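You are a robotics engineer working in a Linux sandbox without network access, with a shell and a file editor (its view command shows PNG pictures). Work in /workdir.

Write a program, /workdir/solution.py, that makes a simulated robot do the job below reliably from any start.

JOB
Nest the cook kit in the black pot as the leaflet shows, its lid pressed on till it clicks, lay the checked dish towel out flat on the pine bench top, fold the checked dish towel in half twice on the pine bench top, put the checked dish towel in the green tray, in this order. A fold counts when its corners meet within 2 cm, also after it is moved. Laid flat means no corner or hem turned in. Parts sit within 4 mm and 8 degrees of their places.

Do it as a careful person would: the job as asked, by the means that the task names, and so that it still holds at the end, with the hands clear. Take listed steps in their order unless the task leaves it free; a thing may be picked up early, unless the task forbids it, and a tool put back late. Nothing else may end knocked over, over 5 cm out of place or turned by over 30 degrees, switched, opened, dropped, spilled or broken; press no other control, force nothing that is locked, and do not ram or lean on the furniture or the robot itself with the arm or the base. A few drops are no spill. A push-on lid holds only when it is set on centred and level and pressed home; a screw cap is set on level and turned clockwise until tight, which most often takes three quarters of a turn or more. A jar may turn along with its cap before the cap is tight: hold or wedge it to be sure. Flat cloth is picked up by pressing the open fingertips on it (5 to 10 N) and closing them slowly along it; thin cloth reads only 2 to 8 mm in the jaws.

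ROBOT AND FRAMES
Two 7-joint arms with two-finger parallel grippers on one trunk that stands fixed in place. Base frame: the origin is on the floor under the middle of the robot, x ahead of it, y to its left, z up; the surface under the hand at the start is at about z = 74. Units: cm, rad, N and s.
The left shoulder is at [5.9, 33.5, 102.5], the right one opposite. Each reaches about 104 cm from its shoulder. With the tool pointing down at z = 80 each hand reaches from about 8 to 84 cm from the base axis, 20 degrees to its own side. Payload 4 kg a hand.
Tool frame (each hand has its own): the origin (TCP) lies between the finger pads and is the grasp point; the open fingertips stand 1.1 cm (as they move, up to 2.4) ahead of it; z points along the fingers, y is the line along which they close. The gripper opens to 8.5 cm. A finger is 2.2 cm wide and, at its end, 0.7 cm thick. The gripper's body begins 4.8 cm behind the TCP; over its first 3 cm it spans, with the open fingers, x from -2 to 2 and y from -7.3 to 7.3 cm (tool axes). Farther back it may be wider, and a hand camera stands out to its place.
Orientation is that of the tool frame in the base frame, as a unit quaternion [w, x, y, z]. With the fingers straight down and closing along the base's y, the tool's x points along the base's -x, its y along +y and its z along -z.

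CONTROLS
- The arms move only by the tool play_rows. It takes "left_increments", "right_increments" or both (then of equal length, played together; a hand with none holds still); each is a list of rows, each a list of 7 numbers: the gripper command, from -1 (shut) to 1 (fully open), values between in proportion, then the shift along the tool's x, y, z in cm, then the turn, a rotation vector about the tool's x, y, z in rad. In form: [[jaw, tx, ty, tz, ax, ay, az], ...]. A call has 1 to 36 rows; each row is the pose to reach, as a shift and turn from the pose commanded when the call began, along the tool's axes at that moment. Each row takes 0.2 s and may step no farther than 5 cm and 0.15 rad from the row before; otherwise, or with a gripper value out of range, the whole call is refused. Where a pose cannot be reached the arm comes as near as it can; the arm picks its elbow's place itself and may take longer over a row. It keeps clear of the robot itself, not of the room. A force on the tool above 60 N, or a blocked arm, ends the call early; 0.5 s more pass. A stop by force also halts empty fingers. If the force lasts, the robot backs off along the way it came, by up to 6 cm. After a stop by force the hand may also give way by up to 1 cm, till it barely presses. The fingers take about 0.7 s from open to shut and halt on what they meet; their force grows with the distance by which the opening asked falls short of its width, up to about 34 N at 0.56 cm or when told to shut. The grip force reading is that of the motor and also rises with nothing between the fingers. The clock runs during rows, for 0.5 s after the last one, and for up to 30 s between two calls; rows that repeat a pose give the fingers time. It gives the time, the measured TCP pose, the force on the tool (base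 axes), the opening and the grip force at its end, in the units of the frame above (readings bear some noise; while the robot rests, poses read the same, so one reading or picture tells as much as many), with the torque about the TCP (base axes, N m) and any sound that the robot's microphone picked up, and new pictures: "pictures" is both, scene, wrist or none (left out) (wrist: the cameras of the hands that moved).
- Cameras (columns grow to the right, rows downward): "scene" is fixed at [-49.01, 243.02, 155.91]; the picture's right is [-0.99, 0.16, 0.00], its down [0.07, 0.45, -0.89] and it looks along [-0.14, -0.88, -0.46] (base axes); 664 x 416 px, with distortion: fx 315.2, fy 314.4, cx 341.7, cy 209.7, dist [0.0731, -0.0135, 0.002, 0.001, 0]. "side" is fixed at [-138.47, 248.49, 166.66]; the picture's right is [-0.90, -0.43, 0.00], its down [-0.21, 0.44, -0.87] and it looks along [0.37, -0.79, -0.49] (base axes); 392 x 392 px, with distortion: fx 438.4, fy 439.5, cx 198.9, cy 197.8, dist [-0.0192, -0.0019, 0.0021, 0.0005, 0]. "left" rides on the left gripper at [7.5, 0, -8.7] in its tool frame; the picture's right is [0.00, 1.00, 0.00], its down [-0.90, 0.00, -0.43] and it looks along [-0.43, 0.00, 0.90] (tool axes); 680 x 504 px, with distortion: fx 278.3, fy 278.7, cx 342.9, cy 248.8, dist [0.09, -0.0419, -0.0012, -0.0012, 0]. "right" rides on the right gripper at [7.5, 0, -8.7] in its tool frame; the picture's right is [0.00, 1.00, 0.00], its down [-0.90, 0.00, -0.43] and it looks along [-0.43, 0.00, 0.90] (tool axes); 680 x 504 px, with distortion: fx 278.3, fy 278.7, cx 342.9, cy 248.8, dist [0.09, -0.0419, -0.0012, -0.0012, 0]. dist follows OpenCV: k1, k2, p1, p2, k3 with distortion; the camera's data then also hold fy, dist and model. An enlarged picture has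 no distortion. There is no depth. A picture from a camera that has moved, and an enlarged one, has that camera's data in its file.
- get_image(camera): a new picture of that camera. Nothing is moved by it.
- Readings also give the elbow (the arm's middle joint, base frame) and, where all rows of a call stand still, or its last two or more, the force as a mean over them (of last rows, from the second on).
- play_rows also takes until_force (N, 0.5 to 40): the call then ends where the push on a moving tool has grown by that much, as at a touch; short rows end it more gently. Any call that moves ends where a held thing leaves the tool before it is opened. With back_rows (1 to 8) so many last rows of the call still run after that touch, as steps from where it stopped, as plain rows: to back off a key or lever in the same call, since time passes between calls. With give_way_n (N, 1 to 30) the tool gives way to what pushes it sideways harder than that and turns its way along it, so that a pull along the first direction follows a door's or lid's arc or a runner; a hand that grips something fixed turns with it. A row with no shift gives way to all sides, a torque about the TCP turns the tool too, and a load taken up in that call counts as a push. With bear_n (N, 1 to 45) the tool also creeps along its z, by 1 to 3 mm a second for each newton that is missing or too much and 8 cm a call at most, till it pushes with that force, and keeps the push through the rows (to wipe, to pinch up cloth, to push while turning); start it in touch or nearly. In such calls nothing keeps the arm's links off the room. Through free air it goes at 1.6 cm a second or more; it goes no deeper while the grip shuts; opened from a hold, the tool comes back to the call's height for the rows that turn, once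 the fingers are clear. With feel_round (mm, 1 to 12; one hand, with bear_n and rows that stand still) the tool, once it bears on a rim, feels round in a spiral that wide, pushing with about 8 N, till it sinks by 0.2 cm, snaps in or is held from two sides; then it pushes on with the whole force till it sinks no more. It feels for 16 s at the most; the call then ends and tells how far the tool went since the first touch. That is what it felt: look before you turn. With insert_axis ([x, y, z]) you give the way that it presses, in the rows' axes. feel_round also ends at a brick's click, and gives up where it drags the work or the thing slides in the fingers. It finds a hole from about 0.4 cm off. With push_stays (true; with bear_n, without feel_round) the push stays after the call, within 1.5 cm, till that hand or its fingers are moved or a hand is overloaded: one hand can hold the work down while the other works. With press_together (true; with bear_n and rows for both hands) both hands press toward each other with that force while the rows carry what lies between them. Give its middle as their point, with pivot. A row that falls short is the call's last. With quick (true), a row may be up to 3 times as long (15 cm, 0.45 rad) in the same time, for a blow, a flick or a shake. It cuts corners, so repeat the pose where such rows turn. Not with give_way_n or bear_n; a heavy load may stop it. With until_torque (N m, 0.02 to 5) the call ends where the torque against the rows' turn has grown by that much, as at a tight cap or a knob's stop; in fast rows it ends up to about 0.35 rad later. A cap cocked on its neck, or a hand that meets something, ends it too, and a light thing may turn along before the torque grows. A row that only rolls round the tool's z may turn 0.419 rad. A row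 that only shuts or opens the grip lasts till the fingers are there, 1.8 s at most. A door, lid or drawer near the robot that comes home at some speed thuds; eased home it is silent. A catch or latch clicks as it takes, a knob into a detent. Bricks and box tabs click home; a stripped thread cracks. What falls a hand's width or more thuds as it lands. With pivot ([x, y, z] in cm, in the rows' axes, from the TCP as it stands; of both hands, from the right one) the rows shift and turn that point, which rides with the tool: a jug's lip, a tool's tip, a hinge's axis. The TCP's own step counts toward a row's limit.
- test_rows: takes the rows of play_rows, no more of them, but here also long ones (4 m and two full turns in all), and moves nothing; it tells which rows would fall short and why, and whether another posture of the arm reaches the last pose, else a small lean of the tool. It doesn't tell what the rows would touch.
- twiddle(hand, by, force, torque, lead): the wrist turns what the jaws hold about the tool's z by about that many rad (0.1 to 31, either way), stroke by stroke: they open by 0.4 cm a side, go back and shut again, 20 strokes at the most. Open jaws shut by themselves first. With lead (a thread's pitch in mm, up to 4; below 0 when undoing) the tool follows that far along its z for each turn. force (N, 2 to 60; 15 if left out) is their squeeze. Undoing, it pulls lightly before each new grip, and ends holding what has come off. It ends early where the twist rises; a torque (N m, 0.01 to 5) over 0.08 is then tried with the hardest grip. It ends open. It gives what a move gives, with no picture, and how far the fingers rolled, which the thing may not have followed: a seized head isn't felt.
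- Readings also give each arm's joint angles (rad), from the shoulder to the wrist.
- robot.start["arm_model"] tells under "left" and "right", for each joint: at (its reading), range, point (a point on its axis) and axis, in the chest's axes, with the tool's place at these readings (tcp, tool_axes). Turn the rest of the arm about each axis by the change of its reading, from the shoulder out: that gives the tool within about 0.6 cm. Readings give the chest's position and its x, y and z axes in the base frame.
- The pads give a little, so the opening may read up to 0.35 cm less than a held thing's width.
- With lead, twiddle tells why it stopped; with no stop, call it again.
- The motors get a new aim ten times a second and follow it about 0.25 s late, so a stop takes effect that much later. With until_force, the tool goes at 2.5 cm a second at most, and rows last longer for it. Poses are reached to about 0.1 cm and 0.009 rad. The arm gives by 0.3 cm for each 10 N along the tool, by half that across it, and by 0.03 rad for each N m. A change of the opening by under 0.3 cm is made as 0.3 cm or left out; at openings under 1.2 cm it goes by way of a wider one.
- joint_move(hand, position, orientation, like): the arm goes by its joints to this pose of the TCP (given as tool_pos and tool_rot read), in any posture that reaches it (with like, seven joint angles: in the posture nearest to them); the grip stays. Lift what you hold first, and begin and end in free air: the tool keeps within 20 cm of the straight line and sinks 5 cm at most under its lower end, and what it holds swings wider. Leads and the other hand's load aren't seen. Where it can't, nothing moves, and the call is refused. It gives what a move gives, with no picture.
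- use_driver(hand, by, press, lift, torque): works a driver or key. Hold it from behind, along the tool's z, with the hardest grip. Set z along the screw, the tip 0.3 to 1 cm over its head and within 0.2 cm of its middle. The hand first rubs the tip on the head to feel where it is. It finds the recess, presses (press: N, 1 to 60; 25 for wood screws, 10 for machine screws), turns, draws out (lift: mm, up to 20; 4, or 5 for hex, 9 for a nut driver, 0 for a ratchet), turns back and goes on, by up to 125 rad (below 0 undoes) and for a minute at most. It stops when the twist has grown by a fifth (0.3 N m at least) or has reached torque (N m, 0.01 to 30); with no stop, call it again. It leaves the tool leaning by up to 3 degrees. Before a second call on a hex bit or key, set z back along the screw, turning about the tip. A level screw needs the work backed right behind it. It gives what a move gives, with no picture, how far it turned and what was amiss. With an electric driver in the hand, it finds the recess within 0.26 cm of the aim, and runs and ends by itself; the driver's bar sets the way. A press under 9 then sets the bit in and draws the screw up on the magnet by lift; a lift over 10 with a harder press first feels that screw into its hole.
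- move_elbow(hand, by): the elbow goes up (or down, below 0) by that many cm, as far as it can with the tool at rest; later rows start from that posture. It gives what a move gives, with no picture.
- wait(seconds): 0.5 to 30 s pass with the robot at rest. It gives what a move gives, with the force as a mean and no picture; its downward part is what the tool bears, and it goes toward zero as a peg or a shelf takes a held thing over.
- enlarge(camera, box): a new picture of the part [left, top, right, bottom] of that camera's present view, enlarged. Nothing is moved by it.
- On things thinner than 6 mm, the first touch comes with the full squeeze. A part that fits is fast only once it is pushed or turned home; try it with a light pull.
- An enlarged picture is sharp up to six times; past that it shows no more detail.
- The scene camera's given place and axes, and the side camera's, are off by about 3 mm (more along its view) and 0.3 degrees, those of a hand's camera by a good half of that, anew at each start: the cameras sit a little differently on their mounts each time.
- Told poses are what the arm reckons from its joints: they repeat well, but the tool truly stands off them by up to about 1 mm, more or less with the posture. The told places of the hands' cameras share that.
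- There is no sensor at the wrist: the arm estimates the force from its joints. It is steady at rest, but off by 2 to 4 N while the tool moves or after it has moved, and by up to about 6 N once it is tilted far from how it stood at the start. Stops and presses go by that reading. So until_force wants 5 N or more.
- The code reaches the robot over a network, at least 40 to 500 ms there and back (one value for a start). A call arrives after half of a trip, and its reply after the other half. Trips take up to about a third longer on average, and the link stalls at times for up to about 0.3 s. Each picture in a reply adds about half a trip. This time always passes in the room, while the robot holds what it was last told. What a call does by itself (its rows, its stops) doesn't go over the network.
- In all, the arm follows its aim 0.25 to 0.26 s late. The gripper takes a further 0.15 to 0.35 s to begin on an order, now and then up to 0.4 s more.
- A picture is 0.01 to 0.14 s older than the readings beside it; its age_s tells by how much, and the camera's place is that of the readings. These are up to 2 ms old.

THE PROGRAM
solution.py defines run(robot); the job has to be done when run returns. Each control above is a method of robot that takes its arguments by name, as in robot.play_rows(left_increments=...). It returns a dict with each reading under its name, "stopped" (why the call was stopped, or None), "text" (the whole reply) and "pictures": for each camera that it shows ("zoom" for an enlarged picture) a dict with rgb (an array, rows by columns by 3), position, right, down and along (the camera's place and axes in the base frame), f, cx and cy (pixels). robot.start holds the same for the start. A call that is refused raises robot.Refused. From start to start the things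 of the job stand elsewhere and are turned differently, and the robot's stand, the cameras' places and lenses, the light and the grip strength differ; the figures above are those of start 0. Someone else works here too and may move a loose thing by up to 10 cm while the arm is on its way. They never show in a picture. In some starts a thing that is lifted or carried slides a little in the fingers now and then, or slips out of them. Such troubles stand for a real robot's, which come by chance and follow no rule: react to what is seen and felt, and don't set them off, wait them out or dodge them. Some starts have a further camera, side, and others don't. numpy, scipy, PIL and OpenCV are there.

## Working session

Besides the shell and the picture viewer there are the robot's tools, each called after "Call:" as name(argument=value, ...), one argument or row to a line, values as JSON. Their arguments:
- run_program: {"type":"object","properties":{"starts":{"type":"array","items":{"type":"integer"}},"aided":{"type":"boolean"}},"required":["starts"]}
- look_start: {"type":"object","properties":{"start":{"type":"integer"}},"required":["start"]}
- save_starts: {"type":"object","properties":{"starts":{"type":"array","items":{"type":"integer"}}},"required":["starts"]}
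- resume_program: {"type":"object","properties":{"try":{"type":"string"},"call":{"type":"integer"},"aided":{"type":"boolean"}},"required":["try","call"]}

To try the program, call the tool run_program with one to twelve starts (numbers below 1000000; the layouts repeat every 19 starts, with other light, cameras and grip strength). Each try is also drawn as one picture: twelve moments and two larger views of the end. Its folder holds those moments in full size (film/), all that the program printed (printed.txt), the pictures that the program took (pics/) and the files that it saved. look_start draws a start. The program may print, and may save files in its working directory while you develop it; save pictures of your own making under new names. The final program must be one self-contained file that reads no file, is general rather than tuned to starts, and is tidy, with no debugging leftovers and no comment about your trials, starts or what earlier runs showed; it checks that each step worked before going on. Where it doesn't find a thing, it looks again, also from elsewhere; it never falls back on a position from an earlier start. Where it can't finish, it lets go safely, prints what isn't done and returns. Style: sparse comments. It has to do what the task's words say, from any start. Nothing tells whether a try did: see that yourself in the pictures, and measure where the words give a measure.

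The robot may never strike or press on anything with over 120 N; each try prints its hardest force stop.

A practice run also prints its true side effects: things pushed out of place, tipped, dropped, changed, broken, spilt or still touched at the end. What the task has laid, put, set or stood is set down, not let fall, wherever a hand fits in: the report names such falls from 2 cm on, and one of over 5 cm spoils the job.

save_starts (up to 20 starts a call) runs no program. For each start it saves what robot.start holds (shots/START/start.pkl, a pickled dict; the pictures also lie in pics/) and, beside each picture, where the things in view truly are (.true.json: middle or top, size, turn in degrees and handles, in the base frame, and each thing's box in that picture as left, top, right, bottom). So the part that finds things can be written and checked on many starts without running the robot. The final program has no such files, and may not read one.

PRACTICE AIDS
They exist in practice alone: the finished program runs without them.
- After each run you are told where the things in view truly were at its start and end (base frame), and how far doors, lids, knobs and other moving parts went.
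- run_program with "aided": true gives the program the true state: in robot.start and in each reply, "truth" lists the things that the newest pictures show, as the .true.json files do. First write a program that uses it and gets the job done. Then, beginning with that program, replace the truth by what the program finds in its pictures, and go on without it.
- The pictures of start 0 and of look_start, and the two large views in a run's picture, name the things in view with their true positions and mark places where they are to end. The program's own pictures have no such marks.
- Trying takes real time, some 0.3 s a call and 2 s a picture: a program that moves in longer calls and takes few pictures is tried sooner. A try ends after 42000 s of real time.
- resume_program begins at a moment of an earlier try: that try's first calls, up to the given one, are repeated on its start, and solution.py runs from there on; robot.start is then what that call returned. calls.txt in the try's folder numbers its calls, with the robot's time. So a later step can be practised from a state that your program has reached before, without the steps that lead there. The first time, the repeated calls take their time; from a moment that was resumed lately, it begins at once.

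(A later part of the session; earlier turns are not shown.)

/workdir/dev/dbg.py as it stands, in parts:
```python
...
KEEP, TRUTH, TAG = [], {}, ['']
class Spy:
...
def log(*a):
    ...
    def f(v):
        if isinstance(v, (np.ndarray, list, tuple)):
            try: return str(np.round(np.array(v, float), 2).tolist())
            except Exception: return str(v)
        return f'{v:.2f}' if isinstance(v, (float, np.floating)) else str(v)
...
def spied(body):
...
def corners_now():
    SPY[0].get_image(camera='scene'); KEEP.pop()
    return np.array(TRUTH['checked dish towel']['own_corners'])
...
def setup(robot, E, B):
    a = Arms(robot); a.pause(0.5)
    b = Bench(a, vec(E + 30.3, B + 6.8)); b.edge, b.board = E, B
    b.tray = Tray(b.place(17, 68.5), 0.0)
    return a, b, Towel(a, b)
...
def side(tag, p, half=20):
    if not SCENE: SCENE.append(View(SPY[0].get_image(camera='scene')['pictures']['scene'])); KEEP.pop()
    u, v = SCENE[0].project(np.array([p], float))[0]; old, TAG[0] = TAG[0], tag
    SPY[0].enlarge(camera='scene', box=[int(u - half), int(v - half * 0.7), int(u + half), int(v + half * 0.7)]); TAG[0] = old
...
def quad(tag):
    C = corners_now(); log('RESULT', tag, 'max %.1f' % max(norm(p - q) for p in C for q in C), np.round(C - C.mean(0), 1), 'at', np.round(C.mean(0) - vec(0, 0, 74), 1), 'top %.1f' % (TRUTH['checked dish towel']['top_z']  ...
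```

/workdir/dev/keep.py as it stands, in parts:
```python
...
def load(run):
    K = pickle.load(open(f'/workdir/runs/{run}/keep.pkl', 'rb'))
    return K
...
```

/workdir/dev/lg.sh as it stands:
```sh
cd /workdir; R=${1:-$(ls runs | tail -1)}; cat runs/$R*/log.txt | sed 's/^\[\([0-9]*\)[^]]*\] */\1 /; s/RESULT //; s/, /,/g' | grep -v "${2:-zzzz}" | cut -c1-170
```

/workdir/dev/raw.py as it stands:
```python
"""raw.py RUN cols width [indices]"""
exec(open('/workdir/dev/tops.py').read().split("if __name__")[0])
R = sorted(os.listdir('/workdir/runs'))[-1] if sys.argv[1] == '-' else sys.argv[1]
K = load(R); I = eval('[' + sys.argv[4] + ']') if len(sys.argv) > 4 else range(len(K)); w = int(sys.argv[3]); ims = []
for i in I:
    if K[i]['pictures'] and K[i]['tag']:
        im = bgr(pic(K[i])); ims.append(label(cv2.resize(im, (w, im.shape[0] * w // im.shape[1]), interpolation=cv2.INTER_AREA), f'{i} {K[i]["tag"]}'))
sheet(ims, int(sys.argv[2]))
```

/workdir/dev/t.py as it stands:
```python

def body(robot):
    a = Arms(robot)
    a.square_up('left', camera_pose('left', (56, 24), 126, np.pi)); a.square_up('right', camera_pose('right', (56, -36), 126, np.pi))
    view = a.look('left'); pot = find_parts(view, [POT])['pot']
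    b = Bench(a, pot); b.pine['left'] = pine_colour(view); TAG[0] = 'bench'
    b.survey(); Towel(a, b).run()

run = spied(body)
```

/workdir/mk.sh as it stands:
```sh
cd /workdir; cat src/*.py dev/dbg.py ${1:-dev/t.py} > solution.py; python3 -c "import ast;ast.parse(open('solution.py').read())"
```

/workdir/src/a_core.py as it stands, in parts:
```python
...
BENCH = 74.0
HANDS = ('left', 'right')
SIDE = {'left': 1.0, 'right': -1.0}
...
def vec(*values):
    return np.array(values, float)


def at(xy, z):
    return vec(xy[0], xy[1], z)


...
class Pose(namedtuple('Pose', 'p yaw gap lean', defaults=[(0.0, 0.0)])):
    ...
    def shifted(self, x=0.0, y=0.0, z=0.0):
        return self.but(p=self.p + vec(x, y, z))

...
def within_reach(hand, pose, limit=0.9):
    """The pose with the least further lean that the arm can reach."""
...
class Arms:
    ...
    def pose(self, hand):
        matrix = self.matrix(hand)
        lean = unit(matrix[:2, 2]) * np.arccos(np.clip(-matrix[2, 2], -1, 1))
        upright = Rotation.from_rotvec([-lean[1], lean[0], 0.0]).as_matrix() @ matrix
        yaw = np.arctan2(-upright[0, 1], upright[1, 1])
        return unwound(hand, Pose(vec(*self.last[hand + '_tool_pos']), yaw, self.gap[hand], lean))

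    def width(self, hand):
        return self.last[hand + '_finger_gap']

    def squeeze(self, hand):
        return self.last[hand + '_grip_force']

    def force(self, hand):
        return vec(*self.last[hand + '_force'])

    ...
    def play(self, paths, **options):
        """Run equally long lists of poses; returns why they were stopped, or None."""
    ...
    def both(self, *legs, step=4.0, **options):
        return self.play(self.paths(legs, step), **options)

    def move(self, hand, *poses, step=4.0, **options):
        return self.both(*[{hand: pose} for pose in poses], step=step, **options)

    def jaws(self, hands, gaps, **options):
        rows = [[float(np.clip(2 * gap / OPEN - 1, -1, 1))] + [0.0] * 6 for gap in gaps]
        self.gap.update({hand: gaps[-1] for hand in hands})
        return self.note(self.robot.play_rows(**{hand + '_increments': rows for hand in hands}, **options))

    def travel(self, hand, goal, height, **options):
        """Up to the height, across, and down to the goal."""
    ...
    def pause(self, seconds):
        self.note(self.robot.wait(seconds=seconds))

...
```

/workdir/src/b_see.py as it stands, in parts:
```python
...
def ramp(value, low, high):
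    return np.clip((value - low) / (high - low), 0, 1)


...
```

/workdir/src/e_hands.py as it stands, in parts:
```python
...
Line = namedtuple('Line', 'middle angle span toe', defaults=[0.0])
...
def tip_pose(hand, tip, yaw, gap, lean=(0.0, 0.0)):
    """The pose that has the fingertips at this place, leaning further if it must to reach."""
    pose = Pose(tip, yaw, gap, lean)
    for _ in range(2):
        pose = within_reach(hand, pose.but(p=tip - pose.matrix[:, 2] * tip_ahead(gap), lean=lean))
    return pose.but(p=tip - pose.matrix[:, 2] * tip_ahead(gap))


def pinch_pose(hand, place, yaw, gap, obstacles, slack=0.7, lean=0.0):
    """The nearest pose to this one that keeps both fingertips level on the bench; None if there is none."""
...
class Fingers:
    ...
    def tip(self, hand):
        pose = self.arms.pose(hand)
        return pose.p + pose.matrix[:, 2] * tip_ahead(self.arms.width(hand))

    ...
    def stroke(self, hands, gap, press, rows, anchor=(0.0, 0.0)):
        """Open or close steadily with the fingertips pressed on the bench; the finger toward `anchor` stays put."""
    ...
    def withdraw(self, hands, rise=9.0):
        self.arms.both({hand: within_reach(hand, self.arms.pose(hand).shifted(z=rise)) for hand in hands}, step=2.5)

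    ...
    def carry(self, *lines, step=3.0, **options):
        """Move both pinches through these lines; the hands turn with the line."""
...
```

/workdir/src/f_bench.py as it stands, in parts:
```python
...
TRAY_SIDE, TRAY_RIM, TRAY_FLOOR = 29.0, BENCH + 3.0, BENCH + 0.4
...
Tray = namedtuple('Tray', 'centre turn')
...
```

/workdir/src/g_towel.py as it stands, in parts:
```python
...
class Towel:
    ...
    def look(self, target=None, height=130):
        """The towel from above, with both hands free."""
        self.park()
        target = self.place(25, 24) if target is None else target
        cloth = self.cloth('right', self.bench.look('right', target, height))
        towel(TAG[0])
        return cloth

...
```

Call:
resume_program(
  try="063_start101",
  call=156,
  aided=true,
)

```text
start 101: the program ran to its end; ended at 398 s after 12 calls; force stops 0; side effects: camp tray was pushed out of place; camp towel is still touched; picture: runs/068_start101/film.png
truly, at the start (base frame, cm): windscreen ring middle [52.2, 21.5, 77.7], turned -166.0 degrees; brass dish middle [29.2, 27.1, 75.9], turned 143.0 degrees; purple can stove middle [41.5, 24.5, 77.2], turned -90.0 degrees; orange flame cover middle [41.3, 7.5, 76.7], turned -90.0 degrees; white fuel measure middle [40.5, 16.2, 75.7], turned -90.0 degrees; billy lid middle [31.3, 10.0, 76.3], turned -90.0 degrees; checked dish towel middle [52.2, -15.7, 76.6], its own corners [[53.8, -29.5, 74.1], [48.5, -17.6, 74.1], [58.5, -6.3, 74.1], [48.2, -20.0, 77.8]], 16% lying open; pine bench top top [61.5, -20.5, 74.0], turned 90.0 degrees; camp tray top [43.7, -54.5, 74.4], turned -82.0 degrees; black billy pot middle [52.3, 8.8, 78.8], turned -90.0 degrees; cook kit board middle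 [42.5, 16.0, 75.0], turned -90.0 degrees
truly, at the end (base frame, cm): windscreen ring middle [52.2, 21.5, 77.7], turned -166.0 degrees; brass dish middle [29.2, 27.1, 75.9], turned 143.0 degrees; purple can stove middle [41.5, 24.5, 77.2], turned -90.0 degrees; orange flame cover middle [41.3, 7.5, 76.7], turned -90.0 degrees; white fuel measure middle [40.5, 16.2, 75.7], turned -90.0 degrees; billy lid middle [31.3, 10.0, 76.3], turned -90.0 degrees; checked dish towel middle [46.5, -22.2, 82.7], its own corners [[41.4, -21.1, 74.1], [49.3, -17.0, 74.1], [46.5, -16.1, 74.8], [43.6, -22.6, 74.1]], 12% lying open; pine bench top top [61.5, -20.5, 74.0], turned 90.0 degrees; camp tray top [39.0, -66.6, 74.4], turned -90.0 degrees; black billy pot middle [52.3, 8.8, 78.8], turned -90.0 degrees; cook kit leaflet middle [88.7, -26.7, 87.3], turned -91.0 degrees; cook kit board middle [42.5, 16.0, 75.0], turned -90.0 degrees; green camp t-shirt middle [71.1, -56.0, 77.5], its own corners (two of the hem, then the upper outer ends) [[79.2, -56.4, 74.2], [71.6, -58.3, 74.1], [69.5, -46.1, 74.1], [77.2, -63.3, 74.3]], the middle of its top edge [62.0, -50.7, 74.2], 17% lying open
<run_path>.Upset: stopped in row 10 (left hand): the held thing left the tool; the commanded pose is now the measured one
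```

```bash
cd /workdir && sh dev/lg.sh "" " towel " | head -40; python3 dev/raw.py - 3 400
```

```text
4 shift [0.12,0.04] 0.95
5 shift [0.25,-0.04] 0.98
10 closed max 30.5 [[0.2,-15.2,-0.2],[0.0,15.3,-0.2],[-0.4,15.0,0.4],[0.1,-15.1,-0.1]] at [29.7,-22.2,0.3] top 3.0
10   grip [1.2,0.84] [14.9,3.6]
11   grip [0.92,0.84] [6.8,3.2]
12 !! stopped in row 10 (left hand): the held thing left the tool; the commanded pose is now the measured one
12 Traceback (most recent call last):
  File "solution.py",line 1586,in run
    body(SPY[0])
    ~~~~^^^^^^^^
  File "solution.py",line 1696,in body
    f.carry(here._replace(middle=at(here.middle,high)),line(E + 12,high),step=2.5)
    ~~~~~~~^^^^^^^^^^^^^^^^^^^^^^^^^^^^^^^^^^^^^^^^^^^^^^^^^^^^^^^^^^^^^^^^^^^^^^^^^^^
  File "solution.py",line 1049,in carry
    self.check(HANDS,stopped)
    ~~~~~~~~~~^^^^^^^^^^^^^^^^
  File "solution.py",line 1023,in check
    raise Upset(stopped)
<run_path>.Upset: stopped in row 10 (left hand): the held thing left the tool; the commanded pose is now the measured one
Traceback (most recent call last):
  File "/workdir/dev/raw.py", line 8, in <module>
    sheet(ims, int(sys.argv[2]))
    ~~~~~^^^^^^^^^^^^^^^^^^^^^^^
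  File "<string>", line 12, in sheet
ValueError: max() iterable argument is empty
```

```bash
cd /workdir && cat > dev/t_s2.py <<'E'

def body(robot):
    a, b, t = setup(robot, 21.75, 2.0); f = t.fingers; t.layers = 4; a.gap = dict.fromkeys(HANDS, 0.0); E = 21.75
    here = f.line(); quad('laid'); end = here.middle[0]; y = here.middle[1]; high = BENCH + 19.8; span = here.span
    def line(x, z): return Line(vec(x, y, z), np.pi / 2, span)
    for inward in (2.5, 0, 0):
        f.carry(line(end - 0.6, BENCH + 0.6)); a.pause(1)
        held = {h: a.pose(h) for h in HANDS}; tips = {h: f.tip(h) for h in HANDS}; tips['left'][1] -= inward
        a.jaws(HANDS, [1.5, 2.5, 2.5]); a.both({h: a.pose(h).shifted(z=8) for h in HANDS}, step=1.0); a.pause(3); quad('free')
        TAG[0] = 'free'; a.look('left', (190, 120, 490, 330))
        def at_gap(h, g):
            lean = np.add(held[h].lean, (-0.12 * ramp(g, 0, 5.5), 0))
            return tip_pose(h, at(tips[h] + vec(g / 2 - 0.6, 0, 0), BENCH + 0.65 + 0.15 * (g < 2)), held[h].yaw, g, lean)
        a.both({h: at_gap(h, 5.5).shifted(z=7) for h in HANDS}); a.both({h: at_gap(h, 5.5) for h in HANDS}, step=1.0); log([a.force(h) for h in HANDS])
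        TAG[0] = 'down'; a.look('left', (230, 215, 455, 375))
        a.play({h: [at_gap(h, g) for g in (4.8, 4.1, 3.4, 2.7, 2, 1.3, 0.6, 0, 0, 0)] for h in HANDS})
        log('RESULT regrip', [a.width(h) for h in HANDS], [a.squeeze(h) for h in HANDS]); quad('regripped'); TAG[0] = 'regrip'; a.look('left', (230, 215, 455, 375))
        span = f.line().span; y = f.line().middle[1]
        f.carry(line(end - 8, high), line(E - 3, high), step=2.5); a.pause(0.8); quad('hang')
        f.carry(line(E - 3, high - 7), line(end - 7, BENCH + 4), line(end - 1, BENCH + 1.5), line(end, BENCH + 0.8), step=1.5); quad('laid')
run = spied(body)
E
sh mk.sh dev/t_s2.py
```

```text
(no output)
```

Call:
resume_program(
  try="063_start101",
  call=172,
  aided=true,
)

```text
start 101: the program ran to its end; ended at 517 s after 59 calls; force stops 0; side effects: camp tray was pushed out of place; camp towel is still touched; picture: runs/069_start101/film.png
truly, at the start (base frame, cm): windscreen ring middle [52.2, 21.5, 77.7], turned -166.0 degrees; brass dish middle [29.2, 27.1, 75.9], turned 143.0 degrees; purple can stove middle [41.5, 24.5, 77.2], turned -90.0 degrees; orange flame cover middle [41.3, 7.5, 76.7], turned -90.0 degrees; white fuel measure middle [40.5, 16.2, 75.7], turned -90.0 degrees; billy lid middle [31.3, 10.0, 76.3], turned -90.0 degrees; checked dish towel middle [52.2, -15.7, 76.6], its own corners [[53.8, -29.5, 74.1], [48.5, -17.6, 74.1], [58.5, -6.3, 74.1], [48.2, -20.0, 77.8]], 16% lying open; pine bench top top [61.5, -20.5, 74.0], turned 90.0 degrees; camp tray top [43.7, -54.5, 74.4], turned -82.0 degrees; black billy pot middle [52.3, 8.8, 78.8], turned -90.0 degrees; cook kit board middle [42.5, 16.0, 75.0], turned -90.0 degrees
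truly, at the end (base frame, cm): windscreen ring middle [52.2, 21.5, 77.7], turned -166.0 degrees; brass dish middle [29.2, 27.1, 75.9], turned 143.0 degrees; purple can stove middle [41.5, 24.5, 77.2], turned -90.0 degrees; orange flame cover middle [41.3, 7.5, 76.7], turned -90.0 degrees; billy lid middle [31.3, 10.0, 76.3], turned -90.0 degrees; checked dish towel middle [36.1, -15.5, 75.1], its own corners [[24.8, -17.6, 75.1], [22.6, -17.1, 74.7], [27.9, -3.1, 74.7], [31.1, -2.2, 74.1]], 28% lying open; pine bench top top [61.5, -20.5, 74.0], turned 90.0 degrees; camp tray top [39.0, -66.6, 74.4], turned -90.0 degrees; black billy pot middle [52.3, 8.8, 78.8], turned -90.0 degrees; cook kit board middle [42.5, 16.0, 75.0], turned -90.0 degrees; spacer sleeve middle [47.5, -4.5, 44.8], turned -90.0 degrees; wind gauge base middle [58.0, -20.5, 45.6], turned -90.0 degrees; wind gauge board middle [53.5, -20.5, 42.5], turned -90.0 degrees; three-armed rotor middle [61.7, -3.0, 42.8], turned -90.0 degrees; vane boom middle [43.5, 10.5, 42.8], turned -90.0 degrees; compass cross middle [59.5, 14.0, 42.6], turned -45.0 degrees
```

```bash
cd /workdir && sh dev/lg.sh "" " towel " | grep -v '^  \|\^\^' | head -24; python3 dev/raw.py - 3 400
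```

```text
2 laid max 1.6 [[-0.4,-0.1,0.1],[-0.4,-0.4,-0.1],[1.0,0.6,-0.1],[-0.2,-0.1,0.2]] at [31.2,-1.8,0.2] top 3.3
8 free max 1.7 [[-0.3,-0.1,0.0],[-0.4,-0.5,-0.2],[0.9,0.6,-0.2],[-0.3,-0.1,0.2]] at [31.1,-1.8,0.2] top 2.3
11 [[0.7,0.0,-1.9],[-0.5,-1.1,0.6]]
13 regrip [0.28,0.4] [28.1,28.4]
14 regripped max 1.6 [[-0.5,-0.1,0.1],[-0.5,-0.5,-0.0],[0.7,0.6,-0.2],[0.5,-0.1,0.2]] at [30.4,-1.7,0.3] top 2.9
18 hang max 3.3 [[-0.2,-0.6,-0.2],[-0.3,0.5,-0.6],[1.4,0.8,-0.7],[-0.8,-0.7,1.4]] at [18.0,-2.2,4.0] top 21.5
21 laid max 1.8 [[-0.3,-0.8,0.1],[-0.4,0.2,0.1],[-0.5,0.6,-0.3],[1.1,-0.2,0.1]] at [30.5,-1.6,0.4] top 2.8
27 free max 1.6 [[-0.2,-0.8,0.1],[-0.3,0.2,0.0],[-0.4,0.6,-0.3],[0.9,-0.2,0.1]] at [30.2,-1.6,0.4] top 2.6
30 [[2.1,-0.6,1.4],[-0.6,-0.2,2.4]]
32 regrip [0.2,0.6] [27.9,6.9]
33 regripped max 1.7 [[-0.2,-0.8,0.1],[-0.4,0.2,0.0],[-0.4,0.6,-0.3],[1.1,-0.2,0.1]] at [29.2,-1.6,0.4] top 2.6
37 hang max 11.7 [[0.8,-5.8,-1.5],[2.5,-4.1,-1.5],[-0.9,5.2,0.1],[-2.3,4.6,3.0]] at [21.6,-8.0,1.7] top 21.2
40 laid max 14.9 [[-0.4,-6.6,1.8],[-3.9,-6.3,-0.5],[0.8,6.4,-0.4],[3.6,6.6,-0.8]] at [27.4,-9.2,1.0] top 4.0
46 free max 14.9 [[-0.6,-6.9,1.7],[-3.7,-6.3,-0.5],[0.8,6.4,-0.4],[3.5,6.7,-0.8]] at [27.2,-9.2,1.0] top 3.9
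49 [[0.3,-0.7,-0.7],[0.3,-1.1,-0.4]]
51 regrip [0.2,0.36] [28.6,27.6]
52 regripped max 15.5 [[-0.9,-7.2,1.5],[-3.7,-6.6,-0.4],[0.9,6.7,-0.4],[3.7,7.0,-0.8]] at [26.6,-9.4,1.0] top 3.8
56 hang max 14.8 [[2.0,-7.2,-1.4],[1.3,-5.8,-1.2],[-1.4,6.4,-0.4],[-1.8,6.5,2.8]] at [21.1,-9.1,1.7] top 20.9
59 laid max 17.2 [[-1.8,-7.6,0.4],[-4.0,-7.1,0.0],[1.3,6.9,0.0],[4.5,7.8,-0.6]] at [26.6,-10.0,0.7] top 4.3
```

View /workdir/v/o.png

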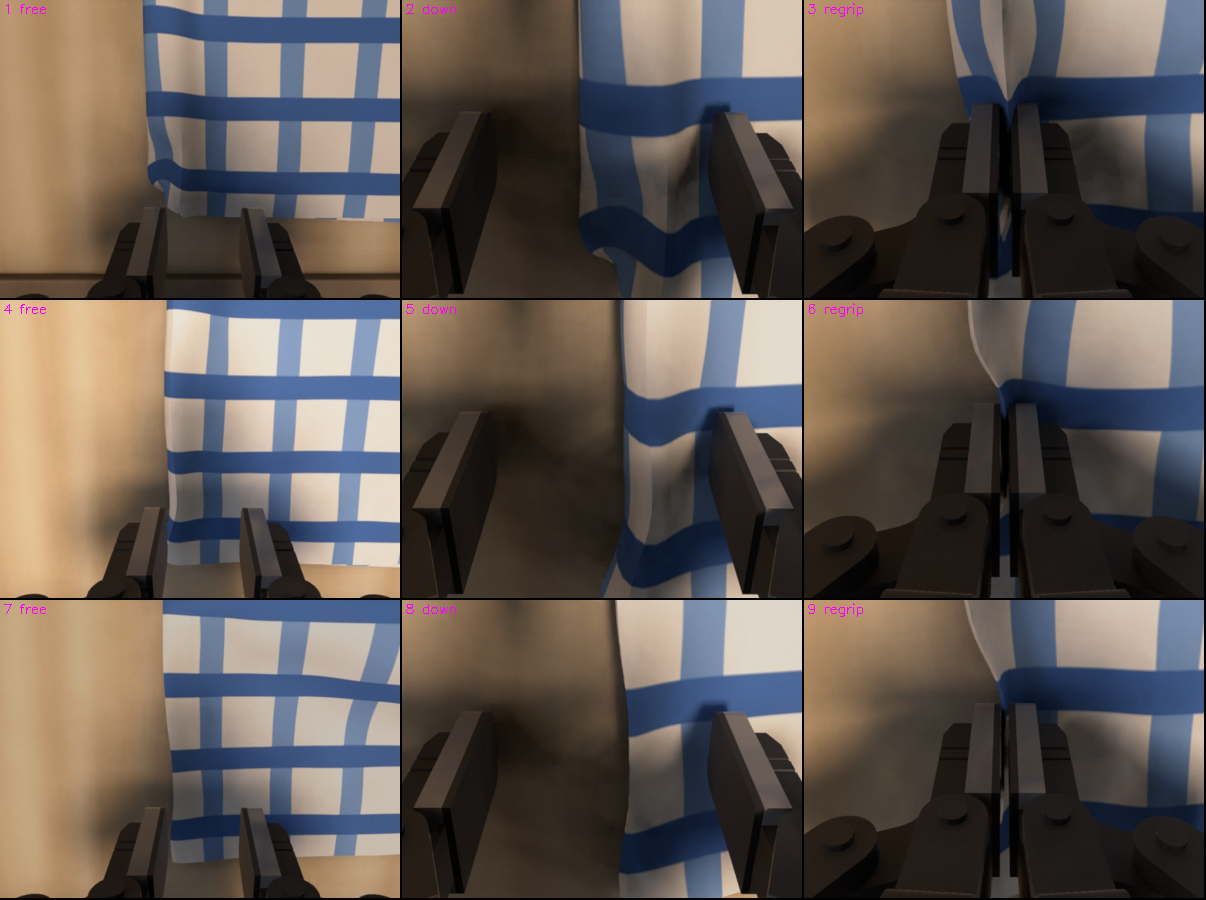

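```bash
cd /workdir && cat > dev/t_s6.py <<'E'

def body(robot):
    a, b, t = setup(robot, 21.75, 2.0); f = t.fingers; t.layers = 4; H = ['right']
    for gap, press, inset in ((6.6, 10, 8.9), (7.6, 10, 8.9), (6.6, 10, 11.9)):
        C0 = corners_now(); quad('start'); p = vec(np.median(C0[:, 0]) + inset, np.median(C0[:, 1]) - 10.6)
        pose = pinch_pose('right', p, -np.pi / 2, gap, [], 0, 0)
        a.travel('right', pose.shifted(z=6), 84); f.press({'right': pose}, press); f.stroke(H, 0.0, press, 12); a.move('right', a.pose('right').shifted(z=0.4))
        log('RESULT grip', gap, press, a.width('right'), a.squeeze('right'), corners_now()[:, 0] - C0[:, 0]); quad('pinched'); TAG[0] = 'pinched'; a.look('right')
        if a.squeeze('right') < 15 or a.width('right') > 0.9: a.jaws(H, [a.width('right') + 0.4, 0, 0]); log('again', a.width('right'), a.squeeze('right'))
        low = a.pose('right'); a.move('right', low.shifted(z=3), step=1); quad('up3'); a.move('right', low.shifted(z=8), step=1); a.pause(1); quad('up8'); TAG[0] = 'up'; a.look('right'); side('up', at(p, 80))
        a.move('right', low, step=1); quad('down')
        a.jaws(H, [0.0] * 4, bear_n=4); f.stroke(H, min(gap + 1.2, 8.4), 4, 10); f.withdraw(H, 14); quad('spread'); TAG[0] = 'spread'; a.look('right')
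run = spied(body)
E
sh mk.sh dev/t_s6.py
```

```text
(no output)
```

Call:
resume_program(
  try="063_start101",
  call=178,
  aided=true,
)

```text
start 101: the program ran to its end; ended at 540 s after 78 calls; force stops 0; side effects: camp tray was pushed out of place; picture: runs/070_start101/film.png
truly, at the start (base frame, cm): windscreen ring middle [52.2, 21.5, 77.7], turned -166.0 degrees; brass dish middle [29.2, 27.1, 75.9], turned 143.0 degrees; purple can stove middle [41.5, 24.5, 77.2], turned -90.0 degrees; orange flame cover middle [41.3, 7.5, 76.7], turned -90.0 degrees; white fuel measure middle [40.5, 16.2, 75.7], turned -90.0 degrees; billy lid middle [31.3, 10.0, 76.3], turned -90.0 degrees; checked dish towel middle [52.2, -15.7, 76.6], its own corners [[53.8, -29.5, 74.1], [48.5, -17.6, 74.1], [58.5, -6.3, 74.1], [48.2, -20.0, 77.8]], 16% lying open; pine bench top top [61.5, -20.5, 74.0], turned 90.0 degrees; camp tray top [43.7, -54.5, 74.4], turned -82.0 degrees; black billy pot middle [52.3, 8.8, 78.8], turned -90.0 degrees; cook kit board middle [42.5, 16.0, 75.0], turned -90.0 degrees
truly, at the end (base frame, cm): windscreen ring middle [52.2, 21.5, 77.7], turned -166.0 degrees; brass dish middle [29.2, 27.1, 75.9], turned 143.0 degrees; purple can stove middle [41.5, 24.5, 77.2], turned -90.0 degrees; orange flame cover middle [41.3, 7.5, 76.7], turned -90.0 degrees; white fuel measure middle [40.5, 16.2, 75.7], turned -90.0 degrees; billy lid middle [31.3, 10.0, 76.3], turned -90.0 degrees; checked dish towel middle [42.6, -11.8, 75.1], its own corners [[34.0, -2.3, 74.1], [37.2, -4.8, 74.2], [40.9, -1.6, 74.1], [34.5, -2.5, 74.7]], 21% lying open; pine bench top top [61.5, -20.5, 74.0], turned 90.0 degrees; camp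 tray top [39.0, -66.6, 74.4], turned -90.0 degrees; black billy pot middle [52.3, 8.8, 78.8], turned -90.0 degrees; cook kit board middle [42.5, 16.0, 75.0], turned -90.0 degrees; cook kit leaflet middle [88.7, -26.7, 87.3], turned -91.0 degrees
```

```bash
cd /workdir && sh dev/lg.sh "" " towel " | grep -v '^  \|\^\^' | head -26; python3 dev/raw.py - 4 370
```

```text
3 start max 1.6 [[-0.4,-0.1,0.0],[-0.4,-0.4,-0.1],[0.9,0.6,-0.2],[-0.1,-0.1,0.2]] at [32.8,-1.6,0.3] top 2.2
10 grip 6.60 10 0.72 16.50 [1.3,1.3,0.8,1.2]
11 pinched max 2.0 [[-0.2,-0.3,0.1],[-0.2,-0.7,-0.0],[0.5,1.1,-0.2],[-0.1,-0.3,0.2]] at [34.0,-2.8,0.3] top 3.4
14 up3 max 2.0 [[-0.1,-0.3,0.0],[-0.2,-0.7,-0.1],[0.4,1.2,-0.2],[-0.1,-0.3,0.2]] at [34.8,-2.7,0.3] top 6.0
17 up8 max 2.9 [[-0.6,-0.2,0.3],[0.2,-0.5,-0.2],[1.1,1.2,-0.7],[-0.7,-0.6,0.6]] at [38.6,-3.7,0.8] top 11.0
22 down max 5.2 [[-0.4,0.7,0.0],[0.8,-1.4,0.0],[2.3,1.0,0.0],[-2.7,-0.3,0.0]] at [38.3,-3.0,0.1] top 5.2
26 spread max 5.1 [[0.1,0.6,-0.0],[0.5,-1.4,-0.0],[2.3,0.7,-0.0],[-2.8,0.1,0.1]] at [37.8,-2.6,0.1] top 4.1
29 start max 5.1 [[0.1,0.6,-0.0],[0.5,-1.4,-0.0],[2.3,0.7,-0.0],[-2.8,0.1,0.1]] at [37.8,-2.6,0.1] top 4.1
36 grip 7.60 10 0.20 28.20 [0.1,1.7,2.1,2.3]
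37 pinched max 5.0 [[-1.4,0.9,-0.2],[0.6,-2.2,-0.1],[2.8,0.8,-0.3],[-2.1,0.4,0.6]] at [39.4,-2.8,0.4] top 4.3
40 up3 max 5.5 [[-1.2,0.8,-0.1],[0.8,-2.2,-0.1],[3.0,0.8,-0.1],[-2.5,0.5,0.4]] at [39.2,-2.8,0.2] top 4.6
43 up8 max 4.6 [[-1.8,0.8,-0.2],[0.4,-2.1,-0.2],[2.8,0.9,-0.2],[-1.4,0.5,0.7]] at [39.7,-2.9,0.3] top 9.7
47 down max 5.5 [[-2.0,0.8,-0.2],[0.9,-2.2,-0.3],[3.2,0.8,-0.3],[-2.1,0.5,0.7]] at [39.2,-2.8,0.4] top 3.5
51 spread max 6.7 [[-0.4,0.8,0.0],[0.6,-2.1,0.0],[3.3,0.8,0.0],[-3.4,0.5,0.0]] at [38.0,-2.7,0.1] top 3.4
54 start max 6.7 [[-0.4,0.8,0.0],[0.6,-2.1,0.0],[3.3,0.8,0.0],[-3.4,0.5,0.0]] at [38.0,-2.7,0.1] top 3.4
61 grip 6.60 10 0.60 3.70 [0.1,0.5,0.9,1.7]
62 pinched max 6.0 [[-1.1,0.9,-0.3],[0.3,-2.1,0.0],[3.4,0.7,-0.3],[-2.5,0.5,0.6]] at [38.8,-2.7,0.4] top 3.3
64 again 0.28 28.00
66 up3 max 5.6 [[-1.3,0.8,-0.4],[0.2,-2.1,-0.0],[3.3,0.7,-0.4],[-2.2,0.5,0.8]] at [38.9,-2.7,0.5] top 5.2
69 up8 max 7.4 [[-2.5,0.8,-0.1],[-0.7,-1.9,0.2],[4.9,0.5,-0.1],[-1.6,0.5,0.1]] at [40.2,-3.0,0.2] top 10.3
73 down max 7.1 [[-2.5,0.5,-0.2],[-0.2,-2.0,0.1],[4.6,1.1,-0.2],[-1.8,0.4,0.3]] at [39.5,-3.0,0.3] top 3.2
77 spread max 6.9 [[-2.6,0.5,-0.2],[0.6,-2.0,-0.1],[4.2,1.2,-0.2],[-2.1,0.3,0.4]] at [36.6,-2.8,0.3] top 3.6
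```

View /workdir/v/o.png

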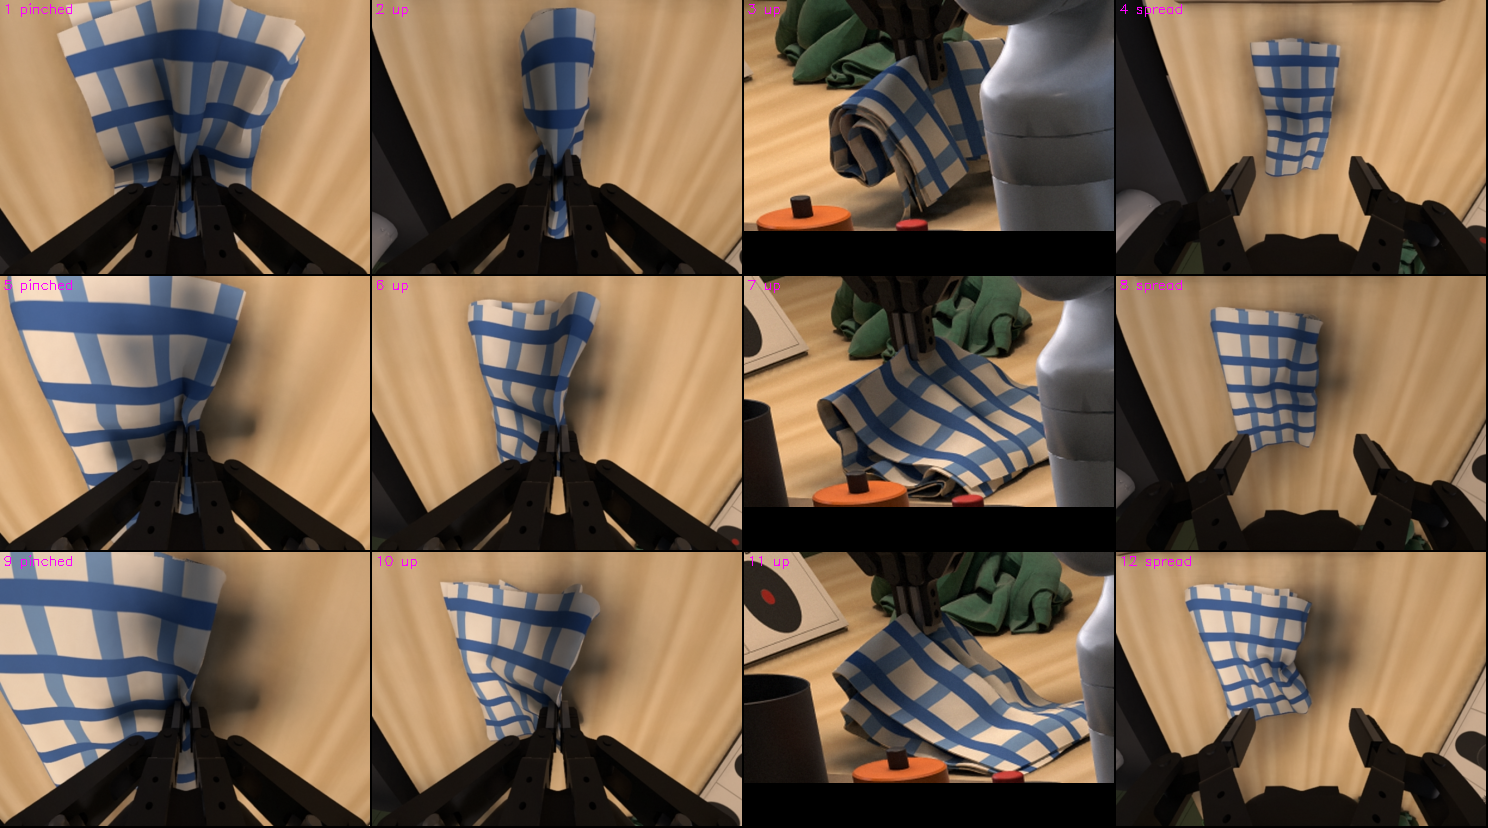

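```bash
cd /workdir && cat > dev/t_s1.py <<'E'

def stow1(a, b, t, cloth, gap, inset, press):
    f = t.fingers; C = corners_now(); x = np.median(C[:, 0]) + 17.8 - inset; tray = b.tray
    poses = {h: pinch_pose(h, vec(x, yy), np.pi / 2, gap, [], 0, -0.2 * SIDE[h]) for h, yy in zip(HANDS, (-4.2, -20.8))}
    a.both(*[{h: within_reach(h, p.shifted(z=r)) for h, p in poses.items()} for r in (16, 8)])
    f.press(poses, press); f.stroke(HANDS, 0.0, press, 12); a.both({h: a.pose(h).shifted(z=0.4) for h in HANDS})
    log('RESULT grip', [a.width(h) for h in HANDS], [a.squeeze(h) for h in HANDS], corners_now()[:, 0] - C[:, 0]); quad('pinched')
    here = f.line(); y = tray.centre[1]; x0 = tray.centre[0] - TRAY_SIDE / 2; end = tray.centre[0] + 4.0
    def line(x, z): return Line(vec(x, y, z), np.pi / 2, here.span)
    high = TRAY_RIM + 12
    f.carry(here._replace(middle=at(here.middle - vec(6, 0, 0), high)), step=2.0); quad('lifted')
    f.carry(line(x0 + 12, high), line(x0 - 2, high), step=2.5); a.pause(0.8); quad('hang'); side('hang', (x0 - 2, y, 84))
    f.carry(line(x0 - 2, high - 2), line(end - 7, TRAY_RIM + 5), line(end + 1, TRAY_FLOOR + 4), line(end, TRAY_FLOOR + 0.8), step=1.5); quad('laid'); TAG[0] = 'laid'; a.look('left')
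    a.jaws(HANDS, [0.0] * 4, bear_n=4); f.stroke(HANDS, gap + 1.2, 4, 10); quad('spread'); f.withdraw(HANDS)
    TAG[0] = 'stowed'; t.look(tray.centre, 112); quad('stowed'); side('end', (x0 + 15, y, 76))
def body(robot):
    a, b, t = setup(robot, 21.75, 2.0); f = t.fingers; t.layers = 4; b.tray = Tray(vec(38.8, -41.5), 0.0)
    quad('before'); stow1(a, b, t, None, 6.6, 5.9, 10)
run = spied(body)
E
sh mk.sh dev/t_s1.py
```

```text
(no output)
```

Call:
resume_program(
  try="064_start101",
  call=192,
  aided=true,
)

```text
start 101: the program ran to its end; ended at 510 s after 30 calls; force stops 0; side effects: camp tray was pushed out of place; picture: runs/071_start101/film.png
truly, at the start (base frame, cm): windscreen ring middle [52.2, 21.5, 77.7], turned -166.0 degrees; brass dish middle [29.2, 27.1, 75.9], turned 143.0 degrees; purple can stove middle [41.5, 24.5, 77.2], turned -90.0 degrees; orange flame cover middle [41.3, 7.5, 76.7], turned -90.0 degrees; white fuel measure middle [40.5, 16.2, 75.7], turned -90.0 degrees; billy lid middle [31.3, 10.0, 76.3], turned -90.0 degrees; checked dish towel middle [52.2, -15.7, 76.6], its own corners [[53.8, -29.5, 74.1], [48.5, -17.6, 74.1], [58.5, -6.3, 74.1], [48.2, -20.0, 77.8]], 16% lying open; pine bench top top [61.5, -20.5, 74.0], turned 90.0 degrees; camp tray top [43.7, -54.5, 74.4], turned -82.0 degrees; black billy pot middle [52.3, 8.8, 78.8], turned -90.0 degrees; cook kit board middle [42.5, 16.0, 75.0], turned -90.0 degrees
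truly, at the end (base frame, cm): windscreen ring middle [52.2, 21.5, 77.7], turned -166.0 degrees; brass dish middle [29.2, 27.1, 75.9], turned 143.0 degrees; purple can stove middle [41.5, 24.5, 77.2], turned -90.0 degrees; orange flame cover middle [41.3, 7.5, 76.7], turned -90.0 degrees; billy lid middle [31.3, 10.0, 76.3], turned -90.0 degrees; checked dish towel middle [39.8, -41.5, 75.0], its own corners [[29.8, -32.7, 74.8], [29.9, -32.8, 74.6], [31.7, -31.1, 74.5], [30.8, -32.1, 74.9]], 24% lying open; pine bench top top [61.5, -20.5, 74.0], turned 90.0 degrees; camp tray top [38.9, -41.3, 74.4], turned -90.0 degrees; green tray middle [38.9, -41.3, 75.5], turned -90.0 degrees; cook kit board middle [42.5, 16.0, 75.0], turned -90.0 degrees; black billy pot middle [52.3, 8.8, 78.8], turned -90.0 degrees; green camp t-shirt middle [71.1, -56.0, 77.5], its own corners (two of the hem, then the upper outer ends) [[79.2, -56.4, 74.2], [71.6, -58.3, 74.1], [69.5, -46.1, 74.1], [77.2, -63.3, 74.3]], the middle of its top edge [62.0, -50.7, 74.2], 17% lying open
truly, parts that move: brown kit box right lid wing turns from 90 (shut) to 0 (open) degrees: 0 at the start, 0 to 0 on the way, 0 at the end
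```

```bash
cd /workdir && sh dev/lg.sh "" " towel " | grep -v '^  \|\^\^' | head -26; python3 dev/raw.py - 4 370
```

```text
2 before max 1.6 [[-0.4,-0.1,0.0],[-0.4,-0.4,-0.1],[0.9,0.6,-0.2],[-0.1,-0.1,0.2]] at [32.8,-1.6,0.3] top 2.2
10 grip [1.16,0.68] [25.6,22.1] [2.7,2.5,2.6,2.9]
11 pinched max 1.8 [[-0.4,-0.1,0.1],[-0.6,-0.5,-0.0],[0.8,0.6,-0.2],[0.1,-0.1,0.2]] at [35.5,-1.7,0.3] top 3.4
13 lifted max 2.8 [[-0.5,-0.4,-0.6],[-0.2,-0.4,-0.9],[1.7,0.9,0.6],[-0.9,-0.1,0.8]] at [38.5,-2.5,5.2] top 17.2
16 hang max 3.4 [[-0.7,-0.4,-0.6],[-0.4,-0.3,-0.8],[2.1,0.8,0.8],[-1.1,-0.1,0.8]] at [22.6,-31.5,5.3] top 17.4
20 laid max 2.3 [[-0.8,-0.4,0.1],[-0.6,-0.4,-0.1],[1.1,0.9,-0.2],[0.2,-0.0,0.2]] at [33.6,-30.9,0.7] top 4.2
24 spread max 2.5 [[-0.8,-0.5,0.0],[-0.7,-0.6,-0.1],[1.1,1.1,-0.2],[0.2,0.1,0.2]] at [30.6,-32.2,0.7] top 2.6
29 stowed max 2.5 [[-0.8,-0.5,0.1],[-0.7,-0.6,-0.1],[1.1,1.1,-0.2],[0.2,0.1,0.2]] at [30.6,-32.2,0.7] top 2.9
```

View /workdir/v/o.png

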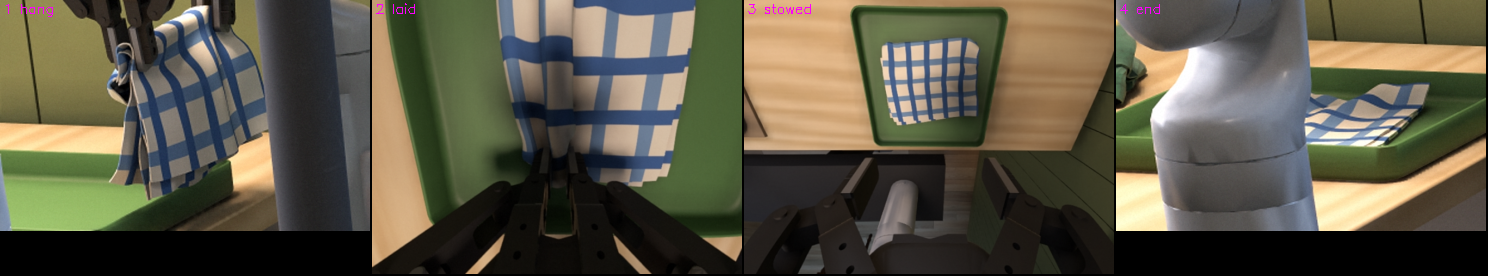

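```bash
cd /workdir && python3 - <<'E'
import pickle,glob,re,numpy as np
K=pickle.load(open('runs/067_start101/keep.pkl','rb'))
for k in K[-3:]: print(k['tag'],k['last']['right_tool_pos'],k['last']['right_elbow'],k['last']['right_joint angles'])
print([ (j['range']) for j in pickle.load(open(glob.glob('shots/*/start.pkl')[0],'rb'))['arm_model']['right']['joints']] if 0 else '')
E
grep -h "!!" runs/038*/log.txt | sed 's/^\[[^]]*\] *//' | sed 's/[0-9.]\+/N/g' | sort | uniq -c | sort -rn | cut -c1-190; grep -B3 -A2 -m1 "joint 6" runs/038_start10[3-9]/log.txt | cut -c1-210 | head -30; sed -n '/^20[3-6]/p' runs/067_start101/calls.txt; tail -5 runs/067_start101/printed.txt
```

```text
in [39.1, -73.47, 77.71] [15.5, -65.3, 127.8] [-1.265, 0.934, -0.667, 1.55, 0.684, 0.901, 0.361]
spread [39.09, -76.78, 76.63] [15.49, -66.7, 125.88] [-1.278, 0.991, -0.654, 1.45, 0.682, 0.934, 0.433]
stowed [38.72, -74.07, 85.28] [14.01, -65.49, 128.01] [-1.309, 0.929, -0.754, 1.297, 0.506, 1.265, 0.576]

     69 !! right hand out of reach, approached as far as the arm can: row N (row N: joint N at its end (N is at the shoulder); short by N cm and N rad)
      5 !! stopped in row N (left hand): the held thing left the tool; the commanded pose is now the measured one
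      4 !! left hand out of reach, approached as far as the arm can: row N (row N: the arm would meet the other arm; short by N cm and N rad)
      3 !! left hand out of reach, approached as far as the arm can: row N (row N: joint N at its end (N is at the shoulder); short by N cm and N rad)
      1 !! stopped in row N (right hand): the held thing left the tool; the commanded pose is now the measured one
runs/038_start103/log.txt-[146 346s p19]   pinched r 0.25/40
runs/038_start103/log.txt-[149 356s p19] span 44.69
runs/038_start103/log.txt-[149 356s p19] stretched towel 43,2,16.2 41,14,32.7 45,-10,11.0 42,-33,34.6 0.16 top 37.9 sides 39.8 20.5 32.7 33.3
runs/038_start103/log.txt:[153 367s p19]    !! right hand out of reach, approached as far as the arm can: row 10 (row 10: joint 6 at its end (1 is at the shoulder); short by 3.4 cm and 0.0 rad)
runs/038_start103/log.txt-[153 367s p19] UPSET out of reach
runs/038_start103/log.txt-[157 372s p19]    !! right hand out of reach, approached as far as the arm can: row 3 (row 3: joint 6 at its end (1 is at the shoulder); short by 0.7 cm and 0.0 rad)
--
runs/038_start104/log.txt-[42 118s p8]   pinched r 0.88/28
runs/038_start104/log.txt-[45 128s p8] span 41.66
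runs/038_start104/log.txt-[45 128s p8] stretched towel 38,-39,31.3 46,-30,19.3 40,7,28.2 45,-17,31.2 0.15 top 39.4 sides 23.7 17.0 39.1 24.4
runs/038_start104/log.txt:[49 138s p8]    !! right hand out of reach, approached as far as the arm can: row 10 (row 10: joint 6 at its end (1 is at the shoulder); short by 3.2 cm and 0.0 rad)
runs/038_start104/log.txt-[49 138s p8] UPSET out of reach
runs/038_start104/log.txt-[53 143s p8]    !! right hand out of reach, approached as far as the arm can: row 3 (row 3: joint 6 at its end (1 is at the shoulder); short by 0.6 cm and 0.0 rad)
--
runs/038_start105/log.txt-[8 24s p3]   tray [52.9, -47.75] [29.0, 28.75] -10.19 true [52.7, -47.8, 74.4] -100.00
runs/038_start105/log.txt-[11 31s p3]   rim 0.28 28.40
runs/038_start105/log.txt-[16 40s p4]   tray [48.5, -67.0] [28.6, 29.2] 0.00 true [48.3, -66.6, 74.4] -90.00
runs/038_start105/log.txt:[18 44s p4]    !! right hand out of reach, approached as far as the arm can: row 12 (row 12: joint 6 at its end (1 is at the shoulder); short by 1.0 cm and 0.0 rad)
runs/038_start105/log.txt-[19 44s p5] state towel 62,-32,0.1 56,-23,0.1 66,-8,0.1 73,-15,0.2 0.22 top 6.8 sides 20.4 11.1 17.4 9.6
runs/038_start105/log.txt-[19 44s p5]   sees [4.0, 2.0] 5
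--
runs/038_start106/log.txt-[155 404s p20]   pinched r 0.36/31
runs/038_start106/log.txt-[158 413s p20] span 34.64
runs/038_start106/log.txt-[158 413s p20] stretched towel 41,-37,34.7 43,-9,23.2 41,-8,3.5 43,1,33.7 0.11 top 36.3 sides 38.4 30.6 19.9 31.5
runs/038_start106/log.txt:[162 423s p20]    !! right hand out of reach, approached as far as the arm can: row 11 (row 11: joint 6 at its end (1 is at the shoulder); short by 2.7 cm and 0.0 rad)
runs/038_start106/log.txt-[162 423s p20] UPSET out of reach
runs/038_start106/log.txt-[173 443s p21] state towel 36,-38,0.1 51,-18,0.1 40,-12,0.1 42,-19,0.1 0.21 top 5.8 sides 19.9 24.6 12.7 7.7
--
runs/038_start107/log.txt-[179 427s p27]   pinched r 0.31/35
runs/038_start107/log.txt-[182 436s p27] span 41.35
203 466.5 s play_rows
204 468.2 s play_rows
205 469.6 s play_rows
206 469.8 s get_image
```

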